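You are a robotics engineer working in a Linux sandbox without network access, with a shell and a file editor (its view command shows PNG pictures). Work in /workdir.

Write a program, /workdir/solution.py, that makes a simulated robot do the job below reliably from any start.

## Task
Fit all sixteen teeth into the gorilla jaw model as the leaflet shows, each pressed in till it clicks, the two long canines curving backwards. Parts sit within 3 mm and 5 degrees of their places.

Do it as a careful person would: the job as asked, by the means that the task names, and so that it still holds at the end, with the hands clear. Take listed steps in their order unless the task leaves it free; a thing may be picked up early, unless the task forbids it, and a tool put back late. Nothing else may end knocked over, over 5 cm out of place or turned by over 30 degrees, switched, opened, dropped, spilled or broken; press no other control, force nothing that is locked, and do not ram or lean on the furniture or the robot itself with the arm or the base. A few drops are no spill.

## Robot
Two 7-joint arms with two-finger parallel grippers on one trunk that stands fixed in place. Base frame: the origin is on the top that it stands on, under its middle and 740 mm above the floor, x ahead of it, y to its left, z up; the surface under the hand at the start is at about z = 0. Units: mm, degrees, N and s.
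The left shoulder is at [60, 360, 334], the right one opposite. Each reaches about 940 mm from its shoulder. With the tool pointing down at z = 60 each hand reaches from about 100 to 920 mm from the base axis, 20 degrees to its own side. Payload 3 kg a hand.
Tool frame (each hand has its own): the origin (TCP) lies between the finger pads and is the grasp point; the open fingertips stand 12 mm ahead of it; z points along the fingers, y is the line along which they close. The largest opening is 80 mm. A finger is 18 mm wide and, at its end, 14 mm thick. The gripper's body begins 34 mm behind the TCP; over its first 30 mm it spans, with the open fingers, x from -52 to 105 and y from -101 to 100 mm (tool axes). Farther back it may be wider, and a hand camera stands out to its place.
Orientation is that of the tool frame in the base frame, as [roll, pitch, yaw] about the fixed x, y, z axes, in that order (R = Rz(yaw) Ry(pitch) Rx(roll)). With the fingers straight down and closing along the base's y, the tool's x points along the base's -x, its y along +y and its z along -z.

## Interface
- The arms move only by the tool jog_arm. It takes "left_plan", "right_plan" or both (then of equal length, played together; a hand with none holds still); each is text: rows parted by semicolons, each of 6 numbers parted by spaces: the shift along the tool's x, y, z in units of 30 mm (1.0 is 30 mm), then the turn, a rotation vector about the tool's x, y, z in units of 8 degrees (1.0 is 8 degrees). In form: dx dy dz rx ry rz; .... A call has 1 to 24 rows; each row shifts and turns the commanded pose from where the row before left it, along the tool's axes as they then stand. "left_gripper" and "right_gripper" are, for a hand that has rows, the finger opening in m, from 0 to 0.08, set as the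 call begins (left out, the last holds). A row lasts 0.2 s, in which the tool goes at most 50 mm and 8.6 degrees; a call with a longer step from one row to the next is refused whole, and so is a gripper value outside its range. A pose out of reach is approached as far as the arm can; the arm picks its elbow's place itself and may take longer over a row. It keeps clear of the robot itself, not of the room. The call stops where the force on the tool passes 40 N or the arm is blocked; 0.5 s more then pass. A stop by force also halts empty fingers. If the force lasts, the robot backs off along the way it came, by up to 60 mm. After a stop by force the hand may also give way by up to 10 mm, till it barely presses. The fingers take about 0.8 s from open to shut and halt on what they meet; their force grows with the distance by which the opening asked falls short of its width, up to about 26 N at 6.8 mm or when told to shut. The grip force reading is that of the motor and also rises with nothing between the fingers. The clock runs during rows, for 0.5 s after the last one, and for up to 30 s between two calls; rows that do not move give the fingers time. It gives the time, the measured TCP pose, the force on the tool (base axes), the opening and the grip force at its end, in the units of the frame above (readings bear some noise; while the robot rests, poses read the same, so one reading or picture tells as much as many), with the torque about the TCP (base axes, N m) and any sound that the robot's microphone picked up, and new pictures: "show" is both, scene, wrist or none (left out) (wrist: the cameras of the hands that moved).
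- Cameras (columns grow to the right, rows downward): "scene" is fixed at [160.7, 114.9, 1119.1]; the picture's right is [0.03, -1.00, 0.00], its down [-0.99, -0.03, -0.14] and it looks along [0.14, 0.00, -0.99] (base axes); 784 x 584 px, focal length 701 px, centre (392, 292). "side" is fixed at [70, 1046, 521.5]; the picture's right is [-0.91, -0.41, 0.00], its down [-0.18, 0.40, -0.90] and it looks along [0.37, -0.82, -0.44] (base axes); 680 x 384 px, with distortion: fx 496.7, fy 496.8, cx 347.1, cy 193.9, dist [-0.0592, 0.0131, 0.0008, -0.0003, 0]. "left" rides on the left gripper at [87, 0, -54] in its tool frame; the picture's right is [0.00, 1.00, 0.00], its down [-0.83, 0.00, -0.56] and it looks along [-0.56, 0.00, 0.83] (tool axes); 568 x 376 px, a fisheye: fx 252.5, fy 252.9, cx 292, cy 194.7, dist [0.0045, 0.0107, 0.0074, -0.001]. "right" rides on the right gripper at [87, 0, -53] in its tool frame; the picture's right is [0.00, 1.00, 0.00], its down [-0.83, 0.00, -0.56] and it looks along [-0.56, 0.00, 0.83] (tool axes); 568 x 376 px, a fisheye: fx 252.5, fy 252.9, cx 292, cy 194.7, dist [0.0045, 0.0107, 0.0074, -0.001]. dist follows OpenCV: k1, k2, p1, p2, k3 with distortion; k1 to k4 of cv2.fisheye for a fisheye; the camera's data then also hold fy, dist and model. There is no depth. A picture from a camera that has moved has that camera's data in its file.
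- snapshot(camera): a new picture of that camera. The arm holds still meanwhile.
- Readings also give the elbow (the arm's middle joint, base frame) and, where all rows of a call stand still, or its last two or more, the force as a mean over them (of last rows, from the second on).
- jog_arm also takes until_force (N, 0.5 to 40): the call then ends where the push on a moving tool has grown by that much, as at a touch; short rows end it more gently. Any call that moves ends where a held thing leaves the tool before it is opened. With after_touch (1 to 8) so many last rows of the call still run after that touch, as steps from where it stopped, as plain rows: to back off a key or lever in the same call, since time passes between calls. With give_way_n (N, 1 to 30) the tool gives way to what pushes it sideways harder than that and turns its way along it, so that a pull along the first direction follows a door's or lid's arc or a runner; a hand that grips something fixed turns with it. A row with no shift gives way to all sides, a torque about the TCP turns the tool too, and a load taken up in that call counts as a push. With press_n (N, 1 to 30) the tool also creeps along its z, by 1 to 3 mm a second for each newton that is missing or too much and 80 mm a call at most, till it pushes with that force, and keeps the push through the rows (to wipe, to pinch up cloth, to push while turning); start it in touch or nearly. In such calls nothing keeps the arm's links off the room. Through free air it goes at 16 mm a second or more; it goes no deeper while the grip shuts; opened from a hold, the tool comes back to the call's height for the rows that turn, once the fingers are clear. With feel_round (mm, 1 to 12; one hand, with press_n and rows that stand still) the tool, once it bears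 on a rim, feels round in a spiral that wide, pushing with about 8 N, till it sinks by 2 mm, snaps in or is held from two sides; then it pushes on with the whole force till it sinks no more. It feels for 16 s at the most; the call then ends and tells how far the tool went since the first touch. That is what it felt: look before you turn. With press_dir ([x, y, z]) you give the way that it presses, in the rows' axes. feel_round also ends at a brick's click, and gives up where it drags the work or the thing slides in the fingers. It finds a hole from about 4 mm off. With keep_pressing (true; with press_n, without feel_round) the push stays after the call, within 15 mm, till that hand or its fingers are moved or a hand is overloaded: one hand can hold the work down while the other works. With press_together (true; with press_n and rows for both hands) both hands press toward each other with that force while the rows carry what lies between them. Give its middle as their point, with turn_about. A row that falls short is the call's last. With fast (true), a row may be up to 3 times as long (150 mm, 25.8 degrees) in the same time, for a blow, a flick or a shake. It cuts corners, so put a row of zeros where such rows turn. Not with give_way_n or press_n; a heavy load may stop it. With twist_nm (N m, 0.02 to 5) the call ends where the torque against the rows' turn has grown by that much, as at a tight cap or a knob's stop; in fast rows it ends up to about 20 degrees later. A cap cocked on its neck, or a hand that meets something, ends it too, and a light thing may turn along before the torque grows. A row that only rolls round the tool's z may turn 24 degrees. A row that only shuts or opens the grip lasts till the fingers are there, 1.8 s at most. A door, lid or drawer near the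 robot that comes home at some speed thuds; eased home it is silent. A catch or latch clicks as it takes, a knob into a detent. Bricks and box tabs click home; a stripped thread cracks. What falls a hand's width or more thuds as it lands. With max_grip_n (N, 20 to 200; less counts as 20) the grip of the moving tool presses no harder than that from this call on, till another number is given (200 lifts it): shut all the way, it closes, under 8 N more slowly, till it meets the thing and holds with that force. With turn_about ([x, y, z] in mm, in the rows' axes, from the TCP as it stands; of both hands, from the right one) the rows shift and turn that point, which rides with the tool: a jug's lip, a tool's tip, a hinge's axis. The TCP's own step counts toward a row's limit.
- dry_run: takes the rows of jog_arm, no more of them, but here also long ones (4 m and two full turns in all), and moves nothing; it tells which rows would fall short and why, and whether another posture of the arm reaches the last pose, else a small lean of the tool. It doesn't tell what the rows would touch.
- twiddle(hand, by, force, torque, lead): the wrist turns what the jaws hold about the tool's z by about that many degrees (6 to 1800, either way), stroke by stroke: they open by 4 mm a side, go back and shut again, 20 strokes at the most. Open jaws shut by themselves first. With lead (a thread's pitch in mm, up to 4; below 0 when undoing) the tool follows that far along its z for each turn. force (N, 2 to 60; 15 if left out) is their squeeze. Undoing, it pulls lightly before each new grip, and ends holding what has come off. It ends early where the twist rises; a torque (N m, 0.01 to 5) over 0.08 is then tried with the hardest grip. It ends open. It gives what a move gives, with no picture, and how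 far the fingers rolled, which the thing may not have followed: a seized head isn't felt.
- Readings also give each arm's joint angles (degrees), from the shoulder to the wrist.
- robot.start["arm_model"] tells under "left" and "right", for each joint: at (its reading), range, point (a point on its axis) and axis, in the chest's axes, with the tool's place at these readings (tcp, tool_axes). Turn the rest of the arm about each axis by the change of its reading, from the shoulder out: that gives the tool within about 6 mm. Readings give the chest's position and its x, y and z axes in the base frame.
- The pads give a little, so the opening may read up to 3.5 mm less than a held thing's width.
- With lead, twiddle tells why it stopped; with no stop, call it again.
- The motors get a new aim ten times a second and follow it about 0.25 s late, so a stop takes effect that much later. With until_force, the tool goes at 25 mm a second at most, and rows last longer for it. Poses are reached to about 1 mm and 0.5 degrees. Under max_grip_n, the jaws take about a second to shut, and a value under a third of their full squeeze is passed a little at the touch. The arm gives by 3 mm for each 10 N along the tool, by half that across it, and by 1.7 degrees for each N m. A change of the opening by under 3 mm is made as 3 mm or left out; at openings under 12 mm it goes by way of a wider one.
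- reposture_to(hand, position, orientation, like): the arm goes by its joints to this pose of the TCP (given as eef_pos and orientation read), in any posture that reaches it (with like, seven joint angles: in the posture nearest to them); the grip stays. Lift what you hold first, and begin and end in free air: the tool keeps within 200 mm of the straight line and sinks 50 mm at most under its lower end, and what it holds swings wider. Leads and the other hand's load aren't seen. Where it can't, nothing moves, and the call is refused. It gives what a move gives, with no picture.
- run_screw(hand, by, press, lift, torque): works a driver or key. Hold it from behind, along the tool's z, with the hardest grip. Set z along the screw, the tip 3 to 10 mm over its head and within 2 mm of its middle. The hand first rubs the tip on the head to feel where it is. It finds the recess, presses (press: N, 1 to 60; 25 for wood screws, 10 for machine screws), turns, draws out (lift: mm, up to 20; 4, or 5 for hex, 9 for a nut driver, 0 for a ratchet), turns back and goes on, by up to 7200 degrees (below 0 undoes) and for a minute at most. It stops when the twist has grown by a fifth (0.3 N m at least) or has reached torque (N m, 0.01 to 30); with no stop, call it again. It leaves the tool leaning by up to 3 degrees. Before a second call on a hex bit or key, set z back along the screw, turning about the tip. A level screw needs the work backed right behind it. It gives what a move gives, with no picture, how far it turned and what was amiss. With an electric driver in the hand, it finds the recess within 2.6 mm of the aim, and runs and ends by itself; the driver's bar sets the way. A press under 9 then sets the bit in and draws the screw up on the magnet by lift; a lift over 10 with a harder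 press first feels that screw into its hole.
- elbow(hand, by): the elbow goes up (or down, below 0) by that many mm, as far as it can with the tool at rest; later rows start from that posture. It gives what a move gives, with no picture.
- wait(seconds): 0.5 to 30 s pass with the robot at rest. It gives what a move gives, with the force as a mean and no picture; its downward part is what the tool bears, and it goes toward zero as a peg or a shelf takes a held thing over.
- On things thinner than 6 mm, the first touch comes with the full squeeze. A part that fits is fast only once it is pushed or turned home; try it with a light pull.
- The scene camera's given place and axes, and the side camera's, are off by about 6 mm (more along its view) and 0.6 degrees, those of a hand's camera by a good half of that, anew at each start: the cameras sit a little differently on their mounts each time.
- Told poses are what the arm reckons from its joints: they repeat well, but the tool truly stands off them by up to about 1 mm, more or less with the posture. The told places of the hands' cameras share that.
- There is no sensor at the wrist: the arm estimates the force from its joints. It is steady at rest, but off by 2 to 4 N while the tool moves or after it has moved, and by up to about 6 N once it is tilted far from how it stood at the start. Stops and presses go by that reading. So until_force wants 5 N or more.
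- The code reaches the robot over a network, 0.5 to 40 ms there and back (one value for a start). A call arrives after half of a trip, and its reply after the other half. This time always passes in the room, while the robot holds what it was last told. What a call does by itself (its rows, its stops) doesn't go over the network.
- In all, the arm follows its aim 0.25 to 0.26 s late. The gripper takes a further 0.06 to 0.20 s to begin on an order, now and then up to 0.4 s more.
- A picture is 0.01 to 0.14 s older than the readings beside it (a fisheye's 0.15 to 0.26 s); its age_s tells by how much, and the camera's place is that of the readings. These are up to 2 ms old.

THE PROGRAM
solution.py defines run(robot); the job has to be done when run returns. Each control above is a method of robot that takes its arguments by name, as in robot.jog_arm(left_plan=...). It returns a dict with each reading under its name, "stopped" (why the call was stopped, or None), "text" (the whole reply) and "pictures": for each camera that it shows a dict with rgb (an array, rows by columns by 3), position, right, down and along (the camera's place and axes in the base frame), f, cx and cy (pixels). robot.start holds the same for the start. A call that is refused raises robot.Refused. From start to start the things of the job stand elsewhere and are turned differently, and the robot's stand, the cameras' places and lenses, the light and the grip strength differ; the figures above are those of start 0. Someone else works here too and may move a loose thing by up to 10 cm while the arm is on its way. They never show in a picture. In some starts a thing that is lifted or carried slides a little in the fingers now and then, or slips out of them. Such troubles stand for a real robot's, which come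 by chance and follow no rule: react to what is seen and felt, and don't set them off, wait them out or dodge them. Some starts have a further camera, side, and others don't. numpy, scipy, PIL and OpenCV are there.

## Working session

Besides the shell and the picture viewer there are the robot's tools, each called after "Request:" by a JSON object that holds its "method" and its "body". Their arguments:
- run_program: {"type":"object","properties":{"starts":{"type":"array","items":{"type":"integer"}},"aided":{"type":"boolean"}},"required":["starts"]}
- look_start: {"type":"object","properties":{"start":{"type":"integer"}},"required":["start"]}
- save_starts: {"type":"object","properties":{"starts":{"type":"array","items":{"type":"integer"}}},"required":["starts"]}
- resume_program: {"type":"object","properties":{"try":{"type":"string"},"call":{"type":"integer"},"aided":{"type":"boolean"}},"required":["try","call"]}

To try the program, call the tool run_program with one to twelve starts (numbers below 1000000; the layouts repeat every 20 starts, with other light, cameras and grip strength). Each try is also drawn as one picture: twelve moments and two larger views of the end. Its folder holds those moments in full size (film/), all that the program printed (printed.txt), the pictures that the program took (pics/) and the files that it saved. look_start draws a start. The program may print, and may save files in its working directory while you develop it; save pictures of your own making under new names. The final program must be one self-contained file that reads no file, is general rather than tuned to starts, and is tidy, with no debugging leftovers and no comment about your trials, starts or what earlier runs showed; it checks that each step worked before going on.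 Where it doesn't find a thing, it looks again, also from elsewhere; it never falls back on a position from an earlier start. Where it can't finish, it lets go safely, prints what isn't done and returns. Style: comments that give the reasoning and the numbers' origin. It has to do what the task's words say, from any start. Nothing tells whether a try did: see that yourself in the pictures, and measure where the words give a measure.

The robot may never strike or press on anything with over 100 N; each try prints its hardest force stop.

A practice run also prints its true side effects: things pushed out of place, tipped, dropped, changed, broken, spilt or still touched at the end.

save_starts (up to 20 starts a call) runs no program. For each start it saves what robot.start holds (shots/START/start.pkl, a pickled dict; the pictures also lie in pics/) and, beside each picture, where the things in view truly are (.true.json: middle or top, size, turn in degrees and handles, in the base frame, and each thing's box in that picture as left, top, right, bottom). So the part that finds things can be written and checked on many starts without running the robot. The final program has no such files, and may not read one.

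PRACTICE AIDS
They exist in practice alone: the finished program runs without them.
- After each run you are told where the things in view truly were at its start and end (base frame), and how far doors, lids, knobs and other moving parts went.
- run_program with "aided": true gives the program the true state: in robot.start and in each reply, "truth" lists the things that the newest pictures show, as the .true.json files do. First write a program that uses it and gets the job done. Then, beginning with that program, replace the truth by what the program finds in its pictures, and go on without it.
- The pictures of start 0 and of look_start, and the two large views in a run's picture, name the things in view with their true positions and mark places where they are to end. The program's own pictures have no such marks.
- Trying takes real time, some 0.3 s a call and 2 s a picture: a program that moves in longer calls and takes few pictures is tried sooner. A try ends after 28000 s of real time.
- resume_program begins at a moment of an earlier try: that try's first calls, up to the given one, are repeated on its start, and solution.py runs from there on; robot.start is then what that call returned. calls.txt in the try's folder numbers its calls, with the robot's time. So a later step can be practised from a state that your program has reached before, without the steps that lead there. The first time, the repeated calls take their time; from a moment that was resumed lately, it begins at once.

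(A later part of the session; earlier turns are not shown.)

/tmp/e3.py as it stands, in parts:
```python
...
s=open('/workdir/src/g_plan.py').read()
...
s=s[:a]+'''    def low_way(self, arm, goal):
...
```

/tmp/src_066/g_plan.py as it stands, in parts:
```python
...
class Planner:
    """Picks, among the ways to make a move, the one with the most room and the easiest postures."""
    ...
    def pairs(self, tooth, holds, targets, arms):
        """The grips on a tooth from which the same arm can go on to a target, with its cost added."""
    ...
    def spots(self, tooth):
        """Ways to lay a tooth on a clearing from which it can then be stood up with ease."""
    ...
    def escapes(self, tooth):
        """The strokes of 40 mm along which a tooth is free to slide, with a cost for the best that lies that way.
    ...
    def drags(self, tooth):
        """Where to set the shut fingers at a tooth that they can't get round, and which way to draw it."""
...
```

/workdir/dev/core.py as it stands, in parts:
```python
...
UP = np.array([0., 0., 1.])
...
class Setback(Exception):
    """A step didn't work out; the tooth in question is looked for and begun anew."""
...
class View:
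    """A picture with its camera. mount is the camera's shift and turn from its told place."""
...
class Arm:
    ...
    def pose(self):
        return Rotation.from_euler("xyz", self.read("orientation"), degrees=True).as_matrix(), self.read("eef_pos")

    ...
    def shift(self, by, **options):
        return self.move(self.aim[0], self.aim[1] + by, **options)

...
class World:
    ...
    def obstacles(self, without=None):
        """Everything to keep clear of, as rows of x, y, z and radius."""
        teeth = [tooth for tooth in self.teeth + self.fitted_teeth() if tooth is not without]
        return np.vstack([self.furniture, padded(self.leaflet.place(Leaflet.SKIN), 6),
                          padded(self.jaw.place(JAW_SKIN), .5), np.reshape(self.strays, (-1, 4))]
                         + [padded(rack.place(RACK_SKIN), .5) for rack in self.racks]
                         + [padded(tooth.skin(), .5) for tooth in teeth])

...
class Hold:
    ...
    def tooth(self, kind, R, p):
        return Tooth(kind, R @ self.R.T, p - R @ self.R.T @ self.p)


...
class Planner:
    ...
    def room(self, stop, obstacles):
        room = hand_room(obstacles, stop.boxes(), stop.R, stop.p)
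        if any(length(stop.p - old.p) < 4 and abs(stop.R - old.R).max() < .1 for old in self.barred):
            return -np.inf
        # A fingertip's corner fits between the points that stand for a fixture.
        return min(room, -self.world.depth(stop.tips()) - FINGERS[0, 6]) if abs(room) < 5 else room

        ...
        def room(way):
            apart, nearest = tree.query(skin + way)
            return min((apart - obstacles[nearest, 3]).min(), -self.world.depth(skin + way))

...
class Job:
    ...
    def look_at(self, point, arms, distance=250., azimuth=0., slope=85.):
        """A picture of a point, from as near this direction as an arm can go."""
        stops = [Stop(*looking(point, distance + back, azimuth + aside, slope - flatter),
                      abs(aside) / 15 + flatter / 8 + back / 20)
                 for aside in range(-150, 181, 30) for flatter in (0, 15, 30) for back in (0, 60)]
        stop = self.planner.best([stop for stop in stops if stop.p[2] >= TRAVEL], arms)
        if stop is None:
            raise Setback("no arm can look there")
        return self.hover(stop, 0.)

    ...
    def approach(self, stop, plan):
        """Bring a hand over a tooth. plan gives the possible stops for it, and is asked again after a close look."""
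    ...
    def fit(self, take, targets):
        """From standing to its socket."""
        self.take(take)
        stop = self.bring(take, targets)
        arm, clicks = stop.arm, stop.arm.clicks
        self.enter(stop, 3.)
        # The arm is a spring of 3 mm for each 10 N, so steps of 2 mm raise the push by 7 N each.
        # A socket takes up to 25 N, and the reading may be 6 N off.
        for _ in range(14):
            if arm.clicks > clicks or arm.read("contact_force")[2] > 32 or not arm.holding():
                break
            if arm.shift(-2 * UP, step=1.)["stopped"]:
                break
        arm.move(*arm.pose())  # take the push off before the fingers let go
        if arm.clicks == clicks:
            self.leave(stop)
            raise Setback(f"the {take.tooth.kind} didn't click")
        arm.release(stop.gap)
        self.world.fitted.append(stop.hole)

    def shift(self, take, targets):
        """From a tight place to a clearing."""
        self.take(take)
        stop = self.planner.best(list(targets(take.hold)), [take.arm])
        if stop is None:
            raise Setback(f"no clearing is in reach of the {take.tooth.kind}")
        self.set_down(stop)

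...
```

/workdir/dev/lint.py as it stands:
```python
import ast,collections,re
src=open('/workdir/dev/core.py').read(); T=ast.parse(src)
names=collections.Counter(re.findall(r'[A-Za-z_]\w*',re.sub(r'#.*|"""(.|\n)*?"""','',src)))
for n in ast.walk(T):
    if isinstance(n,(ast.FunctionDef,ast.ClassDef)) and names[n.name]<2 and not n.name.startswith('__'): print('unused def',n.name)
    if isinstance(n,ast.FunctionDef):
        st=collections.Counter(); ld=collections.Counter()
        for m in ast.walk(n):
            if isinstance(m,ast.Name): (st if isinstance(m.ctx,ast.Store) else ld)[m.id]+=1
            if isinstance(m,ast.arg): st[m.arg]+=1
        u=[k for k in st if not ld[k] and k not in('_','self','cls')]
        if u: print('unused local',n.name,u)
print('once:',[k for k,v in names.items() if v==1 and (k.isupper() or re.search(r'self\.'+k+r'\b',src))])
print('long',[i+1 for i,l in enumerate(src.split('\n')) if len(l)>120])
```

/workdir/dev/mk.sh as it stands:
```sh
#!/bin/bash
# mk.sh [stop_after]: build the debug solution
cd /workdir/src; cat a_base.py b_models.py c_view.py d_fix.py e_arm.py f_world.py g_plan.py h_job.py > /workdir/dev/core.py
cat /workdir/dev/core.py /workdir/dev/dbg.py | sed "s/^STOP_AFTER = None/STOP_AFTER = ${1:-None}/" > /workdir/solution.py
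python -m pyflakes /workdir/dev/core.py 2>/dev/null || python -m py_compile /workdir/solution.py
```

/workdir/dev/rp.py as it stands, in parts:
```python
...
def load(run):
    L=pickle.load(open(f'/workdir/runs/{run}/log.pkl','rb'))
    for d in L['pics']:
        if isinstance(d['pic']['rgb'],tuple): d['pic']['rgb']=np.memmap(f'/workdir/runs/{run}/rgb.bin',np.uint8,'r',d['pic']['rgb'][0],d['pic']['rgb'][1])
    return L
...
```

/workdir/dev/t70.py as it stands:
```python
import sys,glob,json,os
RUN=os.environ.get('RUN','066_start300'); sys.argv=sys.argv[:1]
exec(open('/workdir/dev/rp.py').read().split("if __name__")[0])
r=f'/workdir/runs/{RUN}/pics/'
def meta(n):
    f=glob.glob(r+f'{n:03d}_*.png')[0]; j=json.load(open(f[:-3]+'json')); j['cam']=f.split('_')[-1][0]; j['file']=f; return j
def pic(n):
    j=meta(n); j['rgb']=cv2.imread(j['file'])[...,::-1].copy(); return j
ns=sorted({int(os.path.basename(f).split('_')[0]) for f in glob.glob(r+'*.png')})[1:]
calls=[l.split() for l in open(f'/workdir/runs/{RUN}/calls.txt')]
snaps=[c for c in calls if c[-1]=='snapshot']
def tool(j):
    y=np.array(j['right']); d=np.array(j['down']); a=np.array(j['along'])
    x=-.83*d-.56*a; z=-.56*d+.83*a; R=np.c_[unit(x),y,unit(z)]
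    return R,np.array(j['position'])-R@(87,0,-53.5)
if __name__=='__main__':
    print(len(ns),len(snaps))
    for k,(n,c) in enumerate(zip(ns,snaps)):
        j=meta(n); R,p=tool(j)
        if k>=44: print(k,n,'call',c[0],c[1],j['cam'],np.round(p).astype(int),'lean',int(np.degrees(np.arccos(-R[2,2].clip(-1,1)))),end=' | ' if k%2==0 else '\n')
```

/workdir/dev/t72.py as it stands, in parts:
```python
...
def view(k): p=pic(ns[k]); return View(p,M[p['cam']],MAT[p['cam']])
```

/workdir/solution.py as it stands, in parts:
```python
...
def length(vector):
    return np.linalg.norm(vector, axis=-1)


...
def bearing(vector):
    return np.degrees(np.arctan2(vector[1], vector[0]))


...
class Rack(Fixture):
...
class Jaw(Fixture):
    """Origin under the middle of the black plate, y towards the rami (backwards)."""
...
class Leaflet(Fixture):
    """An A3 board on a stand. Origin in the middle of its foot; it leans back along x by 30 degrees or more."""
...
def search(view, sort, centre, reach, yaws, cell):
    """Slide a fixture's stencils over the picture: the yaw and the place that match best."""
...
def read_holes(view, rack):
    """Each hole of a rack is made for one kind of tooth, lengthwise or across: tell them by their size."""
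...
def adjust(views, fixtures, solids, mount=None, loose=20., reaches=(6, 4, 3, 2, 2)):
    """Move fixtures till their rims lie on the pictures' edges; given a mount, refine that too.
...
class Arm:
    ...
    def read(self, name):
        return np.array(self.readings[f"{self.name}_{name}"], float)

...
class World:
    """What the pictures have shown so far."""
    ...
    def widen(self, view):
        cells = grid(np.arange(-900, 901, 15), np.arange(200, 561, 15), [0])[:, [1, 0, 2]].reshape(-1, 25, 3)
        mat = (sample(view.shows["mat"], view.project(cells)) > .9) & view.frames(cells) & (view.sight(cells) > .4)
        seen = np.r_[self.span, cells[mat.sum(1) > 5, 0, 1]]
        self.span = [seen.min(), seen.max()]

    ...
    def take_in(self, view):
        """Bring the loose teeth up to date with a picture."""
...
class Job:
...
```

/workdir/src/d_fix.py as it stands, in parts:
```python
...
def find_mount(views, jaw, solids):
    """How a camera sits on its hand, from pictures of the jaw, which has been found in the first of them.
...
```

View /workdir/v/o.png

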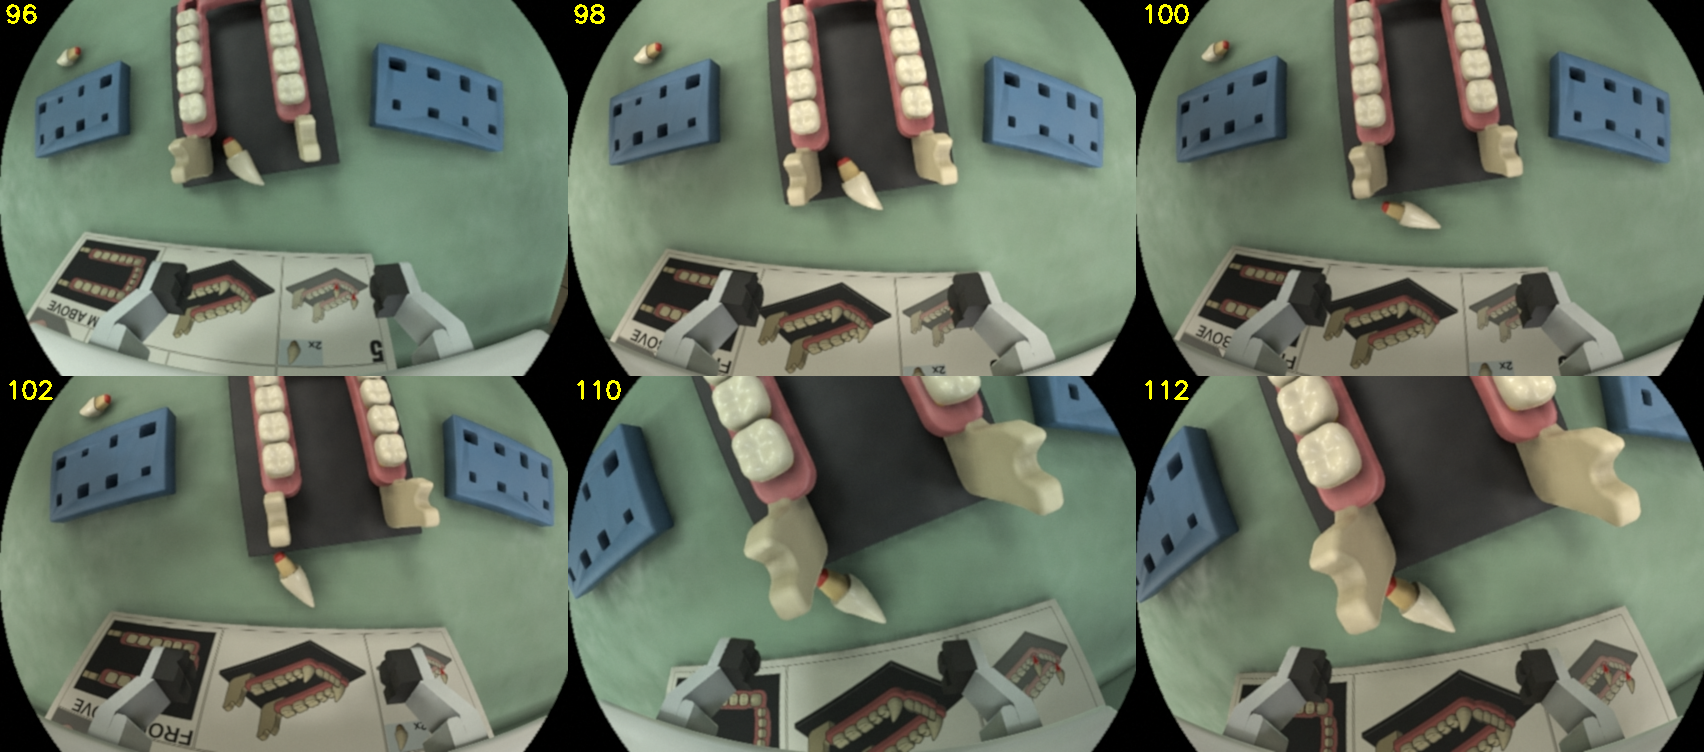

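```bash
cd /workdir; grep -l "Planner(" dev/t[56]*.py; sed -n '/^def rakes/,/^class Planner/p' src/g_plan.py; sed -n '/def escapes/,/def drags/p' src/g_plan.py;  sed -n '/def reachable/,/def best/p' src/g_plan.py; ls shots | head -30 | tr '\n' ' '
```

```text
def rakes(tooth, escapes):
    """How the shut fingers can draw a lying tooth along: poses, how far they press, and strokes with their costs.

    Best, they reach down behind it and rake it towards the wrist. Where there is no room
    for that they bear on it, for their rubber holds it better than the mat does.
    """
    skin, shut, axis = tooth.skin(), hand_boxes(0, 0), tooth.R[:, 2]
    top = skin[skin[:, 2].argmax()]
    for yaw, lean, aside in itertools.product(range(0, 360, 15), range(0, 61, 15), (-8, 0, 8)):
        level, R, slope = rz(yaw) @ DOWN, rz(yaw) @ ry(lean) @ DOWN, np.tan(np.radians(lean)) + 1e-6
        inward = [(way, cost + 5 * (1 + unit(way) @ level[:, 0]) + lean / 30)
                  for way, cost in escapes if unit(way) @ level[:, 0] < -.6]
        for past in range(3 if lean else -9, 34, 6):  # from the top to the fingertips' lower edge
            # That edge can sink till the tooth meets their end or their face, or till they near the floor.
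            edge = top + level @ (past, aside, 0)
            x, y, z = ((skin - edge) @ level).T
            touch, free = ((z + np.maximum(x * slope, -(x + berth) / slope))[abs(y) < 14].min() - berth
                           for berth in (0, 1.5))
            p = edge - R @ (-9, 0, 12)
            deepest = min(top[2] - tooth.floor - 3, p[2] - underside(shut, R) - .1)
            # A stroke that passes over 10 mm from the tooth's middle only spins it, or misses it.
            ways = [(way, cost + wide / 6) for way, cost in inward
                    if (wide := abs(unit(way) @ rz(90) @ (tooth.middle - edge))) < 10]
            if min(free, deepest) > top[2] - tooth.middle[2] - 1:
                yield R, p - min(free, deepest) * UP, 0., ways
                break
            if past == -9:  # flat on its top; drawn across its length, it rolls and falls behind
                yield R, p - (touch + PRESS) * UP, PRESS, [
                    (way, cost + 3 + 3 * length(np.cross(unit(way), axis)) + abs(aside) / 8) for way, cost in escapes]
            elif lean and past < 10 and deepest > 2:  # not lengthwise: it may tip up and wedge under a leaning finger
                sink = min(touch + PRESS, deepest)
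                yield R, p - sink * UP, PRESS, [(way, cost + 2 + 5 * np.exp(1 - sink / 3))
                                                for way, cost in ways if abs(unit(way) @ axis) < .75]


def shoves(tooth, escapes):
    """Like rakes, but pushing with a finger's back: that way round they are narrow, to follow a tooth along a wall."""
    skin, shut = padded(tooth.skin(), 1), hand_boxes(0, 0)
    for (way, cost), yaw, aside in itertools.product(escapes, (75, 90, 105, 255, 270, 285), range(-8, 9, 4)):
        heading = rz(bearing(way))
        R, low = heading @ rz(yaw) @ DOWN, np.r_[tooth.middle[:2], tooth.floor + 15]  # the tips 3 mm off the floor
        behind = (low + heading @ (-back, aside, 0) for back in itertools.count(24, 3))
        yield R, next(p for p in behind if hand_room(skin, shut, R, p) > 0), 0., [(way, cost + 1 + abs(aside) / 4)]


class Planner:
    def escapes(self, tooth):
        """The strokes of 40 mm along which a tooth is free to slide, with a cost for the best that lies that way.

        Going back to where it was dragged from costs more, or it would go to and fro in a narrow lane.
        """
        obstacles, skin = self.world.obstacles(tooth), tooth.skin()
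        tree, found = cKDTree(obstacles[:, :3]), []

        def room(way):
            apart, nearest = tree.query(skin + way)
            return min((apart - obstacles[nearest, 3]).min(), -self.world.depth(skin + way))

        def cramp(way):
            """From how few sides an upright hand could take it there; none can within 330 mm of its shoulder."""
            p = np.r_[(tooth.middle + way)[:2], tooth.floor + 15]
            tight = np.mean([hand_room(obstacles, hand_boxes(20, 50), rz(yaw) @ DOWN, p) < 0
                             for yaw in range(0, 360, 30)])
            return 6 * tight + sum(max(330 - length((p - arm.shoulder)[:2]), 0) for arm in self.arms) / 30

        least = min(room(0 * UP), 2) - 1
        for way in [rz(heading) @ (40, 0, 0) for heading in range(0, 360, 15)]:
            free = list(itertools.takewhile(lambda share: room(share * way) > least and self.world.on_table(
                tooth.middle + share * way, 20), np.arange(.25, 3.1, .25)))
            if free[3:]:
                back = sum(5 * np.exp(-length(tooth.middle + way - old.tooth.middle) / 30) for old in self.strokes)
                found.append((way, back + min(cramp(share * way) + share for share in free[3::4])))
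        return found

    def drags(self, tooth):
    def reachable(self, stops, arms, without=None):
        """The cheaper stops, once for each arm that can come down on them, with the cost of that added."""
        obstacles, result = self.world.obstacles(without), []
        rooms = [self.room(stop, obstacles) for stop in stops]
        stops = sorted((replace(stop, cost=stop.cost + np.exp(-room / 3))
                        for stop, room in zip(stops, rooms) if room >= -self.daring), key=lambda stop: stop.cost)
        tall = obstacles[obstacles[:, 2] + obstacles[:, 3] > 45][::2]
        for arm in arms:
            found = []
            for first in range(0, len(stops), 250):
                if len(found) < 20:
                    found += self.postured(stops[first:first + 250], arm, np.vstack([tall, self.parked[arm]]))
            result += found
        return result

    def postured(self, stops, arm, obstacles):
        R, p = np.array([stop.R for stop in stops]), np.array([stop.p for stop in stops])
        # The stop itself, the place from which it is looked at, and the one where travel ends.
        hover, high = p + np.clip(TRAVEL - p[:, 2:], 0, HOVER) * UP, arm.above(R, p)
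        low_q, low_strain = arm.solve(R, p)
        hover_q, hover_strain = arm.solve(R, hover, low_q)
        high_q, high_strain = arm.solve(R, high, hover_q)
        strain = (low_strain + hover_strain + high_strain) / 3
        balls = np.array([arm.balls(q) for q in (low_q, hover_q, high_q)])
        for i, stop in enumerate(stops):
            # Where the robot has balked twice, it is asked again only when there is no other way.
            wrists = np.array([p[i], hover[i], high[i]]) - WRIST * R[i, :, 2]
            shy = sum(4 * np.exp(-length(wrists - place).min() / 40) for place in arm.balked)
            room = link_room(obstacles, balls[:, i]) if strain[i] < 7 and (shy < 6 or self.daring > 2) else 0
            checks = ((obstacles, high[i]), (obstacles, (2 * hover[i] + high[i]) / 3), (self.parked[arm], hover[i]))
            if room > 0 and all(hand_room(things, stop.boxes(), stop.R, way) > 0 for things, way in checks):
                whim = min(self.doubt, 4) / 2 * np.sin(self.whim @ np.r_[stop.R.ravel(), stop.p / 100, arm.side])
                yield replace(stop, cost=stop.cost + strain[i] + 1.5 * np.exp(-room / 30) + whim + shy,
                              arm=arm, q=high_q[i])

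    def effort(self, stop):
        """A stop's cost with that of getting there, so that a plan stays unless there is a reason."""
        R, p = stop.arm.aim
        return stop.cost + 2 * min(length(turn_of(R.T @ stop.R)) / 20, 1) + 2 * min(length((p - stop.p)[:2]) / 40, 1)

    def best(self, stops, arms):
0 1 10 1000 1001 1002 1003 1004 1005 1006 1007 1008 1009 1010 1011 1012 1013 1014 1015 1016 1017 1018 1019 1020 1021 1022 1023 1024 1025 1026 
```

```bash
cd /workdir; bash dev/mk.sh; cp dev/final_066.py solution.py; cat > dev/t76.py <<'EOF'
import os; os.environ['RUN']='066_start303'
exec(open('/workdir/dev/t72.py').read())
import time,types
rb=types.SimpleNamespace(start=pickle.load(open('/workdir/shots/3/start.pkl','rb')))
job=Job(rb)
v0=view(0); jaw=Jaw(*search(v0, Jaw, (400, 0), (280, 450), range(0, 360, 3), 4), Jaw.SOCKETS)
racks=[Rack(*search(v0, Rack, (400, jaw.p[1] + s * 330), (280, 260), range(0, 180, 3), 4), []) for s in (1,-1)]
lf=Leaflet(*search(v0, Leaflet, (580, 0), (160, 450), range(-20, 21, 2), 5), [])
job.world=w=World(jaw,racks,lf); w.widen(v0)
lf.yaw, lf.p = search(view(17), Leaflet, lf.p, (24, 12), lf.yaw + np.arange(-8, 9) / 2, 1.5)
adjust([view(k) for k in (9,10,11)],[(jaw,jaw.holes)],w.solids)
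for rack,k in zip(racks,(4,12)): adjust([view(k)],[(rack,[])],w.solids); rack.holes=read_holes(view(k),rack)
w.fitted=[h for h in jaw.holes if h.kind!='canine']; job.planner=pl=Planner(w,job.arms)
print(jaw.p,jaw.yaw,lf.p,lf.yaw)
def desc(t): return f'{t.kind[0]} mid={t.middle} brg={bearing(t.R[:,2]):.0f} tilt={t.tilt:.0f} roll={np.degrees(np.arctan2(t.R[2,0],t.R[2,1])):.0f} trust={t.trust:.2f}'
def see(k):
    for t in w.teeth: t.trust=0.
    w.take_in(view(k)); return min(w.teeth,key=lambda t:length(t.middle-(540,130,10)))
if os.environ.get('GO'):
  for k in (100,101,109,110,112):
    t=see(k); print(k,desc(t),'escapes',[(int(bearing(a)),round(c,1)) for a,c in pl.escapes(t)])
    for d in (0,3.2):
        pl.daring=d; ds=sorted(pl.drags(t),key=lambda s:s.cost)
        print('  daring',d,'drags',len(ds),[(np.round(s.p).tolist(),int(bearing(s.way)),s.press,round(s.cost,1)) for s in ds[:3]])
        print('  takes',len(pl.pairs(t,level_holds,partial(spot_stops,pl.spots(t)),job.arms)))
EOF
time GO=1 python dev/t76.py; sed -n '/^def level_holds/,/^def /p' src/g_plan.py | tail -14;  sed -n '/    def room/,/def reachable/p' src/g_plan.py | head -24
```

```text
[380.7 144.5   0.3] 278.2053254391834 [596.   94.5   0. ] -2.5
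100 c mid=[537.1 131.9  13.4] brg=69 tilt=106 roll=0 trust=0.76 escapes [(0, np.float64(7.0)), (14, np.float64(7.0)), (29, np.float64(7.0)), (45, np.float64(6.5)), (59, np.float64(6.5)), (75, np.float64(6.5)), (90, np.float64(7.0)), (105, np.float64(7.0)), (-75, np.float64(7.0)), (-59, np.float64(7.0)), (-45, np.float64(7.0)), (-30, np.float64(7.0)), (-14, np.float64(7.0))]
  daring 0 drags 0 []
  takes 0
  daring 3.2 drags 20 [([536.0, 129.0, 37.0], 75, 2.0, np.float64(13.2)), ([536.0, 129.0, 37.0], 59, 2.0, np.float64(13.3)), ([536.0, 129.0, 37.0], 75, 2.0, np.float64(13.3))]
  takes 0
101 c mid=[538.1 132.   13.1] brg=68 tilt=108 roll=2 trust=1.76 escapes [(0, np.float64(7.0)), (14, np.float64(7.0)), (29, np.float64(7.0)), (45, np.float64(6.5)), (59, np.float64(6.5)), (75, np.float64(6.5)), (90, np.float64(7.0)), (105, np.float64(7.0)), (-90, np.float64(7.0)), (-75, np.float64(7.0)), (-59, np.float64(7.0)), (-45, np.float64(7.0)), (-30, np.float64(7.0)), (-14, np.float64(7.0))]
  daring 0 drags 0 []
  takes 0
  daring 3.2 drags 16 [([542.0, 183.0, 15.0], -90, 0.0, np.float64(10.1)), ([542.0, 183.0, 15.0], -90, 0.0, np.float64(10.3)), ([546.0, 183.0, 15.0], -90, 0.0, np.float64(11.2))]
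  takes 0
109 c mid=[542.8 113.8  13.4] brg=33 tilt=105 roll=-2 trust=0.95 escapes [(59, np.float64(6.5)), (75, np.float64(6.5)), (90, np.float64(6.5)), (-75, np.float64(7.0)), (-59, np.float64(7.0))]
  daring 0 drags 0 []
  takes 0
  daring 3.2 drags 12 [([542.0, 110.0, 37.0], 59, 2.0, np.float64(12.7)), ([542.0, 110.0, 37.0], 59, 2.0, np.float64(12.8)), ([542.0, 110.0, 37.0], 75, 2.0, np.float64(13.3))]
  takes 0
110 c mid=[540.9 116.   13.3] brg=33 tilt=109 roll=0 trust=1.30 escapes [(59, np.float64(6.5)), (75, np.float64(6.5)), (90, np.float64(6.5)), (-75, np.float64(7.0)), (-59, np.float64(7.0))]
  daring 0 drags 0 []
  takes 0
  daring 3.2 drags 0 []
  takes 0
112 c mid=[542.6 115.3  13.3] brg=33 tilt=109 roll=0 trust=1.32 escapes [(59, np.float64(6.5)), (75, np.float64(6.5)), (90, np.float64(6.5)), (105, np.float64(7.0)), (-75, np.float64(7.0)), (-59, np.float64(7.0))]
  daring 0 drags 0 []
  takes 0
  daring 3.2 drags 0 []
  takes 0
            if len(local) < 20:
                continue
            # Both contacts have to lie well within the pads and face each other; rubber holds a slope of 0.5.
            one, other = (local[side * local[:, 1] > (side * local[:, 1]).max() - .6][:, ::2] for side in (1, -1))
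            one, other = (touch[(abs(touch[:, 0]) < 6) & (touch[:, 1] < 10.5)] for touch in (one, other))
            skew = length(one[:, None] - other).min(initial=99) / np.ptp(local[:, 1])
            if skew < .5 and 9 < np.ptp(local[:, 1]) < widest:
                hold = Hold.of(tooth, R, p, 5 * skew + abs(shift) / 8 + 2.5 * endwise + lean / 40)
                # Taken endwise by less than its whole length, a molar is a wedge and pops out.
                if tooth.kind != "molar" or endwise < .5 or hold.width > 36.3:
                    yield hold


def grips(tooth, holds):
    def room(self, stop, obstacles):
        room = hand_room(obstacles, stop.boxes(), stop.R, stop.p)
        if any(length(stop.p - old.p) < 4 and abs(stop.R - old.R).max() < .1 for old in self.barred):
            return -np.inf
        # A fingertip's corner fits between the points that stand for a fixture.
        return min(room, -self.world.depth(stop.tips()) - FINGERS[0, 6]) if abs(room) < 5 else room

    def reachable(self, stops, arms, without=None):
        def room(way):
            apart, nearest = tree.query(skin + way)
            return min((apart - obstacles[nearest, 3]).min(), -self.world.depth(skin + way))

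        def cramp(way):
            """From how few sides an upright hand could take it there; none can within 330 mm of its shoulder."""
            p = np.r_[(tooth.middle + way)[:2], tooth.floor + 15]
            tight = np.mean([hand_room(obstacles, hand_boxes(20, 50), rz(yaw) @ DOWN, p) < 0
                             for yaw in range(0, 360, 30)])
            return 6 * tight + sum(max(330 - length((p - arm.shoulder)[:2]), 0) for arm in self.arms) / 30

        least = min(room(0 * UP), 2) - 1
        for way in [rz(heading) @ (40, 0, 0) for heading in range(0, 360, 15)]:
            free = list(itertools.takewhile(lambda share: room(share * way) > least and self.world.on_table(
                tooth.middle + share * way, 20), np.arange(.25, 3.1, .25)))
            if free[3:]:
real	1m7.699s
user	1m4.742s
sys	0m0.449s
```

```bash
cd /workdir; cat > solution.py <<'EOF'
def run(robot):
    print(robot.start["text"][:1500])
EOF
```

```text
(no output)
```

Request:
{"method": "resume_program", "body": {"try": "066_start300", "call": 1193}}

```text
start 300: the program ran to its end; ended at 2074 s after 0 calls; force stops 1, the hardest at 215 N; side effects: jaw incisor1 is still touched; picture: runs/067_start300/film.png
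truly, at the start (base frame, mm): gorilla jaw model middle [262.0, 138.0, 47.0], turned 99.0 degrees; molar tooth middle [322.0, 343.0, 11.0], turned 59.0 degrees; incisor tooth middle [472.0, 367.0, 7.0], turned 156.0 degrees; canine tooth middle [468.0, 590.0, 11.0], turned 41.0 degrees; premolar tooth middle [475.0, 393.0, 10.0], turned 3.0 degrees; molar tooth middle [302.0, 430.0, 12.0], turned 6.0 degrees; incisor tooth middle [530.0, 376.0, 9.0], turned 90.0 degrees; molar tooth middle [339.0, 498.0, 12.0], turned -173.0 degrees; premolar tooth middle [511.0, 265.0, 10.0], turned 136.0 degrees; molar tooth middle [335.0, -188.0, 11.0], turned -134.0 degrees; premolar tooth middle [277.0, -150.0, 10.0], turned 123.0 degrees; incisor tooth middle [319.0, -27.0, 7.0], turned 150.0 degrees; molar tooth middle [524.0, -125.0, 11.0], turned -16.0 degrees; premolar tooth middle [515.0, -202.0, 10.0], turned -57.0 degrees; canine tooth middle [455.0, 91.0, 11.0], turned 175.0 degrees; molar tooth middle [533.0, 44.0, 11.0], turned 162.0 degrees
truly, at the end (base frame, mm): gorilla jaw model middle [263.0, 139.0, 47.0], turned 99.0 degrees; molar tooth middle [249.0, 86.0, 52.0], turned 99.0 degrees; incisor tooth middle [479.0, 367.0, 7.0], turned 135.0 degrees; canine tooth middle [468.0, 590.0, 11.0], turned 41.0 degrees; premolar tooth middle [312.0, 197.0, 53.0], turned -82.0 degrees; molar tooth middle [219.0, 81.0, 52.0], turned -81.0 degrees; incisor tooth middle [530.0, 376.0, 9.0], turned 90.0 degrees; molar tooth middle [204.0, 180.0, 52.0], turned 100.0 degrees; premolar tooth middle [328.0, 98.0, 53.0], turned -78.0 degrees; molar tooth middle [264.0, 190.0, 52.0], turned 99.0 degrees; premolar tooth middle [290.0, 194.0, 53.0], turned 99.0 degrees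; incisor tooth middle [361.0, 159.0, 63.0], turned 99.0 degrees; molar tooth middle [234.0, 185.0, 52.0], turned 99.0 degrees; premolar tooth middle [306.0, 95.0, 53.0], turned -82.0 degrees; canine tooth middle [455.0, 91.0, 11.0], turned 175.0 degrees; molar tooth middle [280.0, 91.0, 52.0], turned -82.0 degrees
time_s: 2074.5
left_eef_pos: [362.9, 155.7, 66.2]
left_orientation: [-178.7, -5.3, 98.6]
left_contact_force: [0.7, -0.5, 2.9]
left_moment: [-0.07, -0.04, -0.17]
left_finger_gap: 15.8
left_gripper_force: 30.0
left_joint angles: [34.0, 8.4, -0.5, 158.5, -9.7, 18.0, -38.5]
left_elbow: [166.1, 289.1, 635.1]
right_eef_pos: [379.9, -619.8, 330.2]
right_orientation: [-179.9, 0.1, 180.0]
right_contact_force: [-0.1, 1.4, 4.0]
right_moment: [-0.08, 0.04, -0.11]
right_finger_gap: 25.7
right_gripper_force: 0.0
right_joint angles: [-37.6, -23.5, -1.4, 143.4, -0.6, 60.0, -38.5]
right_elbow: [19.0, -330.9, 656.9]
left joints allow a turn about the tool's z of: [180.0, -210.0]
chest position: [0.0, 0.0, 334.0]
chest axes: [[1.0, 0.0, 0.0001], [0.0, 1.0, 0.0], [-0.0001, 0.0, 1.0]]
stops so far: 1, the hardest at 215 N
stopped in row 3 (left hand): the force on the tool passed its limit at 215 N (the readings are from after the stop); the commanded pose is now the measured one
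```

```bash
cd /workdir; cp dev/final_066.py solution.py; python - <<'EOF'
import glob,collections
H=collections.Counter(); big=[]
for f in sorted(glob.glob('runs/0[56]*_start*/calls.txt')):
    if not f.split('/')[1][:3] in ('059','060','066'): continue
    c=[l.split() for l in open(f)]; t=0; n=0; per=[]
    for l in c:
        d=float(l[1])-t; t=float(l[1])
        if l[3]=='jog_arm' and 1.05<d<1.25: n+=1
        else:
            if n>=2: per.append(n)
            n=0
    H.update(per); big.append((f.split('/')[1][-3:],max(per)))
print(sorted(H.items())); print(big)
EOF
ls -d runs/*/log.txt | tail -3; f=$(ls -d runs/05*/log.txt | tail -1); grep -n -i "snap\|click" $f | head -5; grep -n -i -m1 -B14 "heard\|click" $f | cut -c1-220 | head -40; sed -n '/^class Stop/,/^def /p' src/g_plan.py | head -30
```

```text
[(2, 16), (3, 45), (4, 124), (5, 222), (6, 151), (7, 22), (8, 3), (9, 1), (11, 1)]
[('255', 6), ('256', 7), ('257', 6), ('258', 6), ('259', 6), ('260', 6), ('261', 6), ('262', 7), ('263', 7), ('264', 6), ('265', 7), ('268', 7), ('248', 6), ('266', 6), ('267', 7), ('269', 7), ('270', 6), ('271', 7), ('272', 6), ('273', 6), ('274', 6), ('283', 8), ('287', 6), ('294', 6), ('300', 11), ('301', 6), ('302', 6), ('303', 8), ('304', 7), ('305', 7), ('306', 7), ('307', 7), ('308', 6), ('309', 6), ('310', 7), ('311', 7)]
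runs/058_start1021/log.txt
runs/058_start248/log.txt
runs/061_start266/log.txt
class Stop:
    """A pose to grip, let go or look from. Costs are in units of an awkward posture."""
    R: np.ndarray
    p: np.ndarray
    cost: float
    hold: Hold = None
    slack: float = 4.         # each finger opens by this much
    tooth: Tooth = None       # the tooth as it is, or is to be, at rest there
    fixture: Fixture = None
    hole: Hole = None
    drop: float = 0.          # it is let go this much higher
    way: np.ndarray = None    # the stroke that drags it from there,
    press: float = 0.         # with the fingers this much lower than where they first touch it
    arm: Arm = None
    q: np.ndarray = None      # joint angles at the height of travel above it

    @property
    def gap(self):
        return self.hold.width + 2 * self.slack if self.hold else 80.

    def boxes(self):
        return hand_boxes(self.hold.width if self.hold else 80., self.gap)

    def tips(self):
        corners = self.boxes()[0, CORNERS]
        return np.vstack([corners, corners * (1, -1, 1)]) @ self.R.T + self.p


def looking(point, distance, azimuth, slope):
```

```bash
cd /workdir; f=runs/058_start1021/log.txt; wc -l $f; sed -n 150,185p $f | cut -c1-200; cat dev/mk.sh | head -20
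```

```text
35 runs/058_start1021/log.txt
#!/bin/bash
# mk.sh [stop_after]: build the debug solution
cd /workdir/src; cat a_base.py b_models.py c_view.py d_fix.py e_arm.py f_world.py g_plan.py h_job.py > /workdir/dev/core.py
cat /workdir/dev/core.py /workdir/dev/dbg.py | sed "s/^STOP_AFTER = None/STOP_AFTER = ${1:-None}/" > /workdir/solution.py
python -m pyflakes /workdir/dev/core.py 2>/dev/null || python -m py_compile /workdir/solution.py
```

```bash
cd /workdir; wc -l runs/0[45]*/log.txt | sort -n | tail -4; f=$(wc -l runs/05*/log.txt | sort -n | tail -3 | head -1 | awk '{print $2}'); echo $f; sed -n 95,135p $f | cut -c1-190
```

```text
    653 runs/043_start207/log.txt
    731 runs/040_start203/log.txt
    758 runs/041_start214/log.txt
  15735 total
runs/058_start248/log.txt
```

```bash
cd /workdir; sed -n 12,24p runs/041_start214/log.txt | cut -c1-200; grep -h -i -c "press\|fit " runs/041_start214/log.txt; grep -n "fit" dev/dbg.py | head
```

```text
   [42] pic 11 right
   [45] pic 12 right
   [48] pic 13 right
   [51] pic 14 right
   [54] pic 15 right
   [57] pic 16 right
   [62] pic 17 left
survey: jaw [375.6 -59.2   0.3] 269.1909912202226 mounts [array([-1.4, -3.8,  6. ,  0.3, -0.2,  0.1]), array([ 1.7,  1.8, -3.3, -0.2, -0.3, -0. ])] holes ['iMpCimpm', 'PMMICPIM'] strays 0
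    molar mid=[457.  151.9  13.5] tilt=65 head=89 floor=0.0 trust=0.86 fail=0
    premolar mid=[248.6  69.8  10.4] tilt=79 head=-173 floor=0.0 trust=0.98 fail=0
    canine mid=[465.6 277.1  12. ] tilt=96 head=-132 floor=0.0 trust=0.80 fail=0
    molar mid=[292.3 190.3  13.4] tilt=73 head=-113 floor=0.0 trust=0.76 fail=0
    incisor mid=[241.7 252.6   8.5] tilt=93 head=-74 floor=0.0 trust=0.81 fail=0
15
41:        return dict(jaw=f(w.jaw), racks=[f(r) for r in w.racks], leaflet=f(w.leaflet), fitted=[w.jaw.holes.index(h) for h in w.fitted],
87:    wrap('advance', after=lambda r, *a: (r or say('!! SETBACK advance no move'), (_ for _ in ()).throw(_Done()) if STOP_AFTER and len(job.world.fitted) >= STOP_AFTER else None))
96:    wrap('inspect', after=lambda r: say('  inspected', len(job.world.fitted)))
141:            job.fit_all('molar'); raise _Done()
149:        globals()['find_held'] = held0; Arm.confirm = confirm0; Planner.low_way = low0; print0('calls', spy.n, 'pics', len(pics), 'fitted', len(job.world.fitted), 'cpu %.0f' % time.process_time(), 'MB', resource.getrusage(0).ru_maxrss >> 10)
```

```bash
cd /workdir; grep -h -i -m3 -A2 "press\|fit " runs/041_start214/log.txt | cut -c1-200; grep -l "snap" runs/*/log.txt runs/*/printed.txt 2>/dev/null | wc -l; grep -h -B5 "snap" $(grep -l "snap" runs/*/log.txt runs/*/printed.txt | tail -1) | head -20 | cut -c1-200
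```

```text
== fit molar mid=[334.9 222.6  34.6] tilt=0 head=0 floor=0.0 trust=0.50 fail=2 t=140 cpu=25 MB=339
   [87] pic 20 right
  refresh Rack True [ 0.   0.3 -0.9] 0.08
--
== fit molar mid=[330.8 122.9  34.5] tilt=0 head=0 floor=0.0 trust=0.50 fail=2 t=203 cpu=32 MB=339
   [129] pic 24 right
  refresh Rack True [-0.1  0.5  0.2] 0.15
--
== fit molar mid=[330.1 122.8  34.6] tilt=0 head=0 floor=0.0 trust=0.50 fail=3 t=321 cpu=59 MB=339
   [195] pic 29 right
  refresh Rack True [-0.2  0.6  0. ] 0.22
123
    TEXT time_s: 36.3 | left_eef_pos: [219.8, 81.5, 73.1] | left_orientation: [179.9, -0.2, -170.8] | left_contact_force: [0.7, -1.0, 0.1] | left_moment: [0.22, 0.07, 0.12] | left_finger_gap: 24.8 | l
    TRUE touch molar tooth [220.0, 81.0, 60.0] 98.0 3
 38.2 left press 8 [219.6  80.9  67.1] err [-0.2 -0.6 -6. ] [ 0.  -0.2 -0.1] F [-4.8, 3.1, 11.0] gap 24.8 26.2  {}
    TEXT time_s: 38.2 | left_eef_pos: [219.6, 80.9, 67.1] | left_orientation: [179.9, 0.0, -170.9] | left_contact_force: [-4.8, 3.1, 11.0] | left_mean force: [-3.62, 0.92, 5.33] | left_moment: [0.17, 
    TRUE pressed molar tooth [220.0, 80.0, 54.0] 97.0 4
 40.2 left press 14 [218.9  80.9  66. ] err [-0.7  0.  -1.1] [-0.   0.1  0. ] F [-2.5, -0.1, 0.6] gap 24.5 26.2  {'heard': 'snap'}
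    TEXT time_s: 40.2 | left_eef_pos: [218.9, 80.9, 66.0] | left_orientation: [179.9, -0.1, -170.9] | left_contact_force: [-2.5, -0.1, 0.6] | left_mean force: [-4.96, 2.73, 10.25] | left_moment: [0.15
```

```bash
cd /workdir; grep -l "snap" runs/*/log.txt runs/*/printed.txt | sed -n '1p;30p;60p;90p;110p'; f=$(grep -l "snap" runs/*/log.txt | tail -1); echo $f; grep -h -B8 -m2 "snap" $f | cut -c1-260
```

```text
runs/008_start0/log.txt
runs/019_start32/log.txt
runs/032_start56/log.txt
runs/038_start117/log.txt
runs/043_start210/log.txt
runs/053_start248/log.txt
  bring left p=[425.2  90.   66.2] lean=1 slack=3.5 w=26.0 cost=0.9 drop=0.0 hole=(50,52)
   [121] jog_arm left p=[424.5  90.3 107.7] F=[-0.3 -0.6 -0.2] gap=24.5 heard=None stop=None
   [122] jog_arm left p=[425.3  90.1  69.2] F=[ 0.2 -0.4 -0.3] gap=24.5 heard=None stop=None
   [123] jog_arm left p=[425.6  89.9  67.3] F=[ 0.  -0.4  0.2] gap=24.5 heard=None stop=None
   [124] jog_arm left p=[426.   89.6  67. ] F=[-0.9 -0.5  4.4] gap=24.5 heard=None stop=None
   [125] jog_arm left p=[426.2  89.9  67.1] F=[-0.4 -0.8  8.9] gap=24.5 heard=None stop=None
   [126] jog_arm left p=[426.3  89.7  67. ] F=[-2.4  0.  14.3] gap=24.5 heard=None stop=None
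   [127] jog_arm left p=[426.3  89.7  66.9] F=[-4.1  1.4 19.4] gap=24.5 heard=None stop=None
   [128] jog_arm left p=[425.6  89.9  66. ] F=[-7.8  4.8 23.7] gap=24.5 heard=snap stop=None
--
  refresh Jaw True [0.1 0.  0. ] 0.13
  bring left p=[395.1  90.1  65.9] lean=2 slack=3.5 w=26.0 cost=1.3 drop=0.0 hole=(50,22)
   [197] jog_arm left p=[394.9  89.6 108.5] F=[-0.9  0.3  0.9] gap=24.5 heard=None stop=None
   [198] jog_arm left p=[394.5  89.9  68.6] F=[-1.3 -0.2  0.7] gap=24.5 heard=None stop=None
   [199] jog_arm left p=[394.8  89.7  67.7] F=[-5.7  0.3  3.6] gap=24.5 heard=None stop=None
   [200] jog_arm left p=[394.9  89.5  67.5] F=[-7.2  1.8  9.4] gap=24.5 heard=None stop=None
   [201] jog_arm left p=[394.9  89.3  67.4] F=[-8.8  3.3 14.6] gap=24.5 heard=None stop=None
   [202] jog_arm left p=[394.9  89.3  67.3] F=[-10.4   2.2  19.7] gap=24.5 heard=None stop=None
   [203] jog_arm left p=[394.6  89.5  66.2] F=[-10.5   3.9  23.6] gap=24.5 heard=snap stop=None
```

```bash
cd /workdir; python - <<'EOF'
import glob,re,numpy as np
np.set_printoptions(precision=1,suppress=True,linewidth=170)
rows=[];bad=[]
num=lambda s:np.array(s.split(),float)
for f in sorted(glob.glob('runs/0[345]*/log.txt')):
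    stop=None;seq=[];kind=None
    for l in open(f):
        if l.startswith('== '): kind=l.split()[1:3]; stop=None
        m=re.match(r'\s+bring \w+ p=\[(.*?)\] lean=(\d+).*drop=0.0',l)
        if m and kind and kind[0]=='fit': stop=num(m[1]);lean=int(m[2]);seq=[];continue
        m=re.match(r'\s+\[\d+\] jog_arm \w+ p=\[(.*?)\] F=\[(.*?)\] gap=\S+ heard=(\w+)',l)
        if m and stop is not None:
            seq.append(np.r_[num(m[1])-stop,num(m[2])])
            if m[3]=='snap':
                s=np.array(seq)
                if len(s)>1: rows.append((s[-2,2],s[-1,2],np.hypot(*s[-2,:2]),len(s),s[-2,5],lean,kind[1],f.split('/')[1]))
                stop=None
        elif "didn't click" in l and stop is not None and seq: bad.append((f,kind,np.array(seq)[:,[2,5]].T)); stop=None
a=np.array([r[:5] for r in rows]); print(len(a)); print(np.percentile(a,[0,.5,2,50,98,99.5,100],axis=0))
for r in sorted(rows)[:8]: print(np.array(r[:6]),r[6:])
for r in sorted(rows,key=lambda r:-r[2])[:4]: print(np.array(r[:6]),r[6:])
for b in bad[:6]: print(b[0],b[1]); print(b[2])
EOF
```

```text
1291
[[-3.  -4.2  0.   4.  -0.8]
 [-0.3 -1.4  0.1  4.   1.6]
 [ 0.  -1.1  0.1  5.   7.6]
 [ 0.9 -0.1  0.6  7.  16.8]
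 [ 2.1  1.1  1.6  9.  25.1]
 [ 2.7  1.5  2.  10.  26.3]
 [ 6.7  4.2  2.9 11.  30.8]]
[-3.  -4.2  1.6  8.   5.6 18. ] ('incisor', '036_start72')
[-1.  -1.9  1.   9.  18.2  2. ] ('molar', '034_start83')
[-0.5 -1.5  0.7  6.   7.6  1. ] ('premolar', '037_start126')
[-0.5 -1.5  0.9  8.  18.   0. ] ('incisor', '044_start229')
[-0.5 -1.3  0.3  7.  11.9  2. ] ('premolar', '031_start77')
[-0.4 -1.3  1.8  7.  15.9  7. ] ('molar', '034_start50')
[-0.3 -1.2  0.7  9.  20.4  0. ] ('incisor', '041_start208')
[-0.3 -1.2  0.9  7.  15.   0. ] ('incisor', '037_start111')
[ 4.1  3.   2.9  6.  18.6  1. ] ('canine', '031_start77')
[ 1.9  0.9  2.3  8.  19.   1. ] ('canine', '030_start24')
[ 1.3  0.3  2.3 10.  13.6  1. ] ('molar', '030_start25')
[ 2.5  1.5  2.3  7.  20.1  0. ] ('canine', '036_start83')
runs/037_start109/log.txt ['fit', 'molar']
[[40.6  8.8  8.8  8.7  8.7  8.5  8.   6.5  2.7  1.  -0.1 -0.3 -0.3 -0.4]
 [ 1.   2.5  7.2 12.3 17.1 22.1 25.9 25.8 24.1 27.  28.3  1.4  1.3  1.4]]
runs/043_start218/log.txt ['fit', 'molar']
[[43.1  9.9  9.8  9.4  9.2  3.4  3.2  3.2  3.2  2.7  2.6  3.3  3.3  3.4]
 [-3.6 -2.   3.3  5.  11.1  5.   8.3 13.2 18.  24.7 28.3  2.9  2.4 -0.6]]
```

```bash
cd /workdir; python - <<'EOF'
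import sys; sys.path.insert(0,'/workdir/dev'); from ed import sub
sub('h_job','''            if arm.shift(-2 * UP, step=1.)["stopped"]:
                break
''','''            # A hand that gets past its stop, or beside it, has the tooth turning in its fingers: it would only wedge.
            off = arm.pose()[1] - stop.p
            if off[2] < -3 or length(off[:2]) > 4 or arm.shift(-2 * UP, step=1.)["stopped"]:
                break
''')
sub('h_job','''            if stop is None:
                raise Setback(f"from close by, there is no room to take the {tooth.kind}")
''','''            if (stop is None and before.way is not None and length(same[0].middle - tooth.middle) < 4
                    and self.planner.room(before, world.obstacles(same[0])) >= -daring):
                stop = replace(before, tooth=same[0])  # unlike a grip, a stroke needs no exact aim
            if stop is None:
                raise Setback(f"from close by, there is no room to take the {tooth.kind}")
''')
EOF
bash dev/mk.sh; cp dev/core.py solution.py; python dev/lint.py; cat > dev/t77.py <<'EOF'
exec(open('/workdir/dev/t76.py').read())
t=see(109); pl.daring=2.2; stop=min(pl.drags(t),key=lambda s:s.cost); print(stop.p,stop.way,stop.arm.name)
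job.hover=lambda s,h: view(110)
for a in job.arms: a.grip=lambda g: print('grip',g); a.reach=lambda R,p: print('reach',p)
s=job.approach(stop,pl.drags); print(s.p,s.tooth in w.teeth,desc(s.tooth))
EOF
cat > dev/t78.py <<'EOF'
__name__='x'; exec(open('/workdir/dev/t70.py').read())
import time
v0=View(pic(ns[0])); jaw=Jaw(*search(v0, Jaw, (400, 0), (280, 450), range(0, 360, 3), 4), Jaw.SOCKETS)
racks=[Rack(*search(v0, Rack, (400, jaw.p[1] + s * 330), (280, 260), range(0, 180, 3), 4), []) for s in (1,-1)]
w=World(jaw,racks,Leaflet(*search(v0, Leaflet, (580, 0), (160, 450), range(-20, 21, 2), 5), []))
for idx in (ns[1:4],ns[9:12]):
    mat=View(pic(idx[0])).mat; vs=[View(pic(n),mat=mat) for n in idx]; t0=time.time()
    jaw.yaw,jaw.p=search(vs[0], Jaw, jaw.p, (36, 36), jaw.yaw + np.arange(-4, 5), 1.5)
    print(RUN,find_mount(vs,jaw,w.solids),jaw.p,round(time.time()-t0,1))
EOF
(python dev/t77.py > /tmp/t77.txt 2>&1 &); for r in 066_start300 059_start260 066_start308 066_start311; do RUN=$r OMP_NUM_THREADS=1 python dev/t78.py; done; sleep 8; cat /tmp/t77.txt
```

```text
once: ['INTER_LINEAR', 'MORPH_OPEN', 'DIST_L2', 'TM_CCORR']
long []
066_start300 [-3.8  2.5  4.7  0.1 -0.3  0. ] [263.4 138.4   0. ] 1.3
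066_start300 [ 2.  -0.5  1.2 -0.1  0.2 -0.1] [263.5 137.6   0. ] 1.2
059_start260 [-1.   2.   8.6 -0.3  0.1  0.1] [262.  136.7   0.1] 1.3
059_start260 [-0.1  2.2 -0.4 -0.3  0.  -0.3] [261.8 138.6  -0. ] 1.2
066_start308 [ 1.   4.   0.9  0.6  0.4 -0.3] [372.8 139.9  -0. ] 1.2
066_start308 [ 5.2 -2.6  0.2  0.2 -0.   0.4] [374.  140.5   0. ] 1.2
066_start311 [-4.1 -3.4  0.9  0.2  0.  -0.1] [442.7  60.5   0. ] 1.2
066_start311 [-3.1  2.2 -1.9  0.2  0.3  0.5] [442.3  61.7  -0. ] 1.2
[380.7 144.5   0.3] 278.2053254391834 [596.   94.5   0. ] -2.5
[541.6 110.   37. ] [20.  34.6  0. ] right
grip 0.0
reach [541.6 110.  349.5]
[541.6 110.   37. ] True c mid=[540.9 116.   13.3] brg=33 tilt=109 roll=-0 trust=1.29
```

```bash
cd /workdir; cp dev/core.py dev/final_068.py; cp -r src /tmp/src_068; cmp solution.py dev/final_068.py && diff dev/final_066.py solution.py | grep -c '^[<>]'; ls runs | grep -E "start3(1[2-9]|2[0-9])$" | wc -l
```

```text
24
0
```

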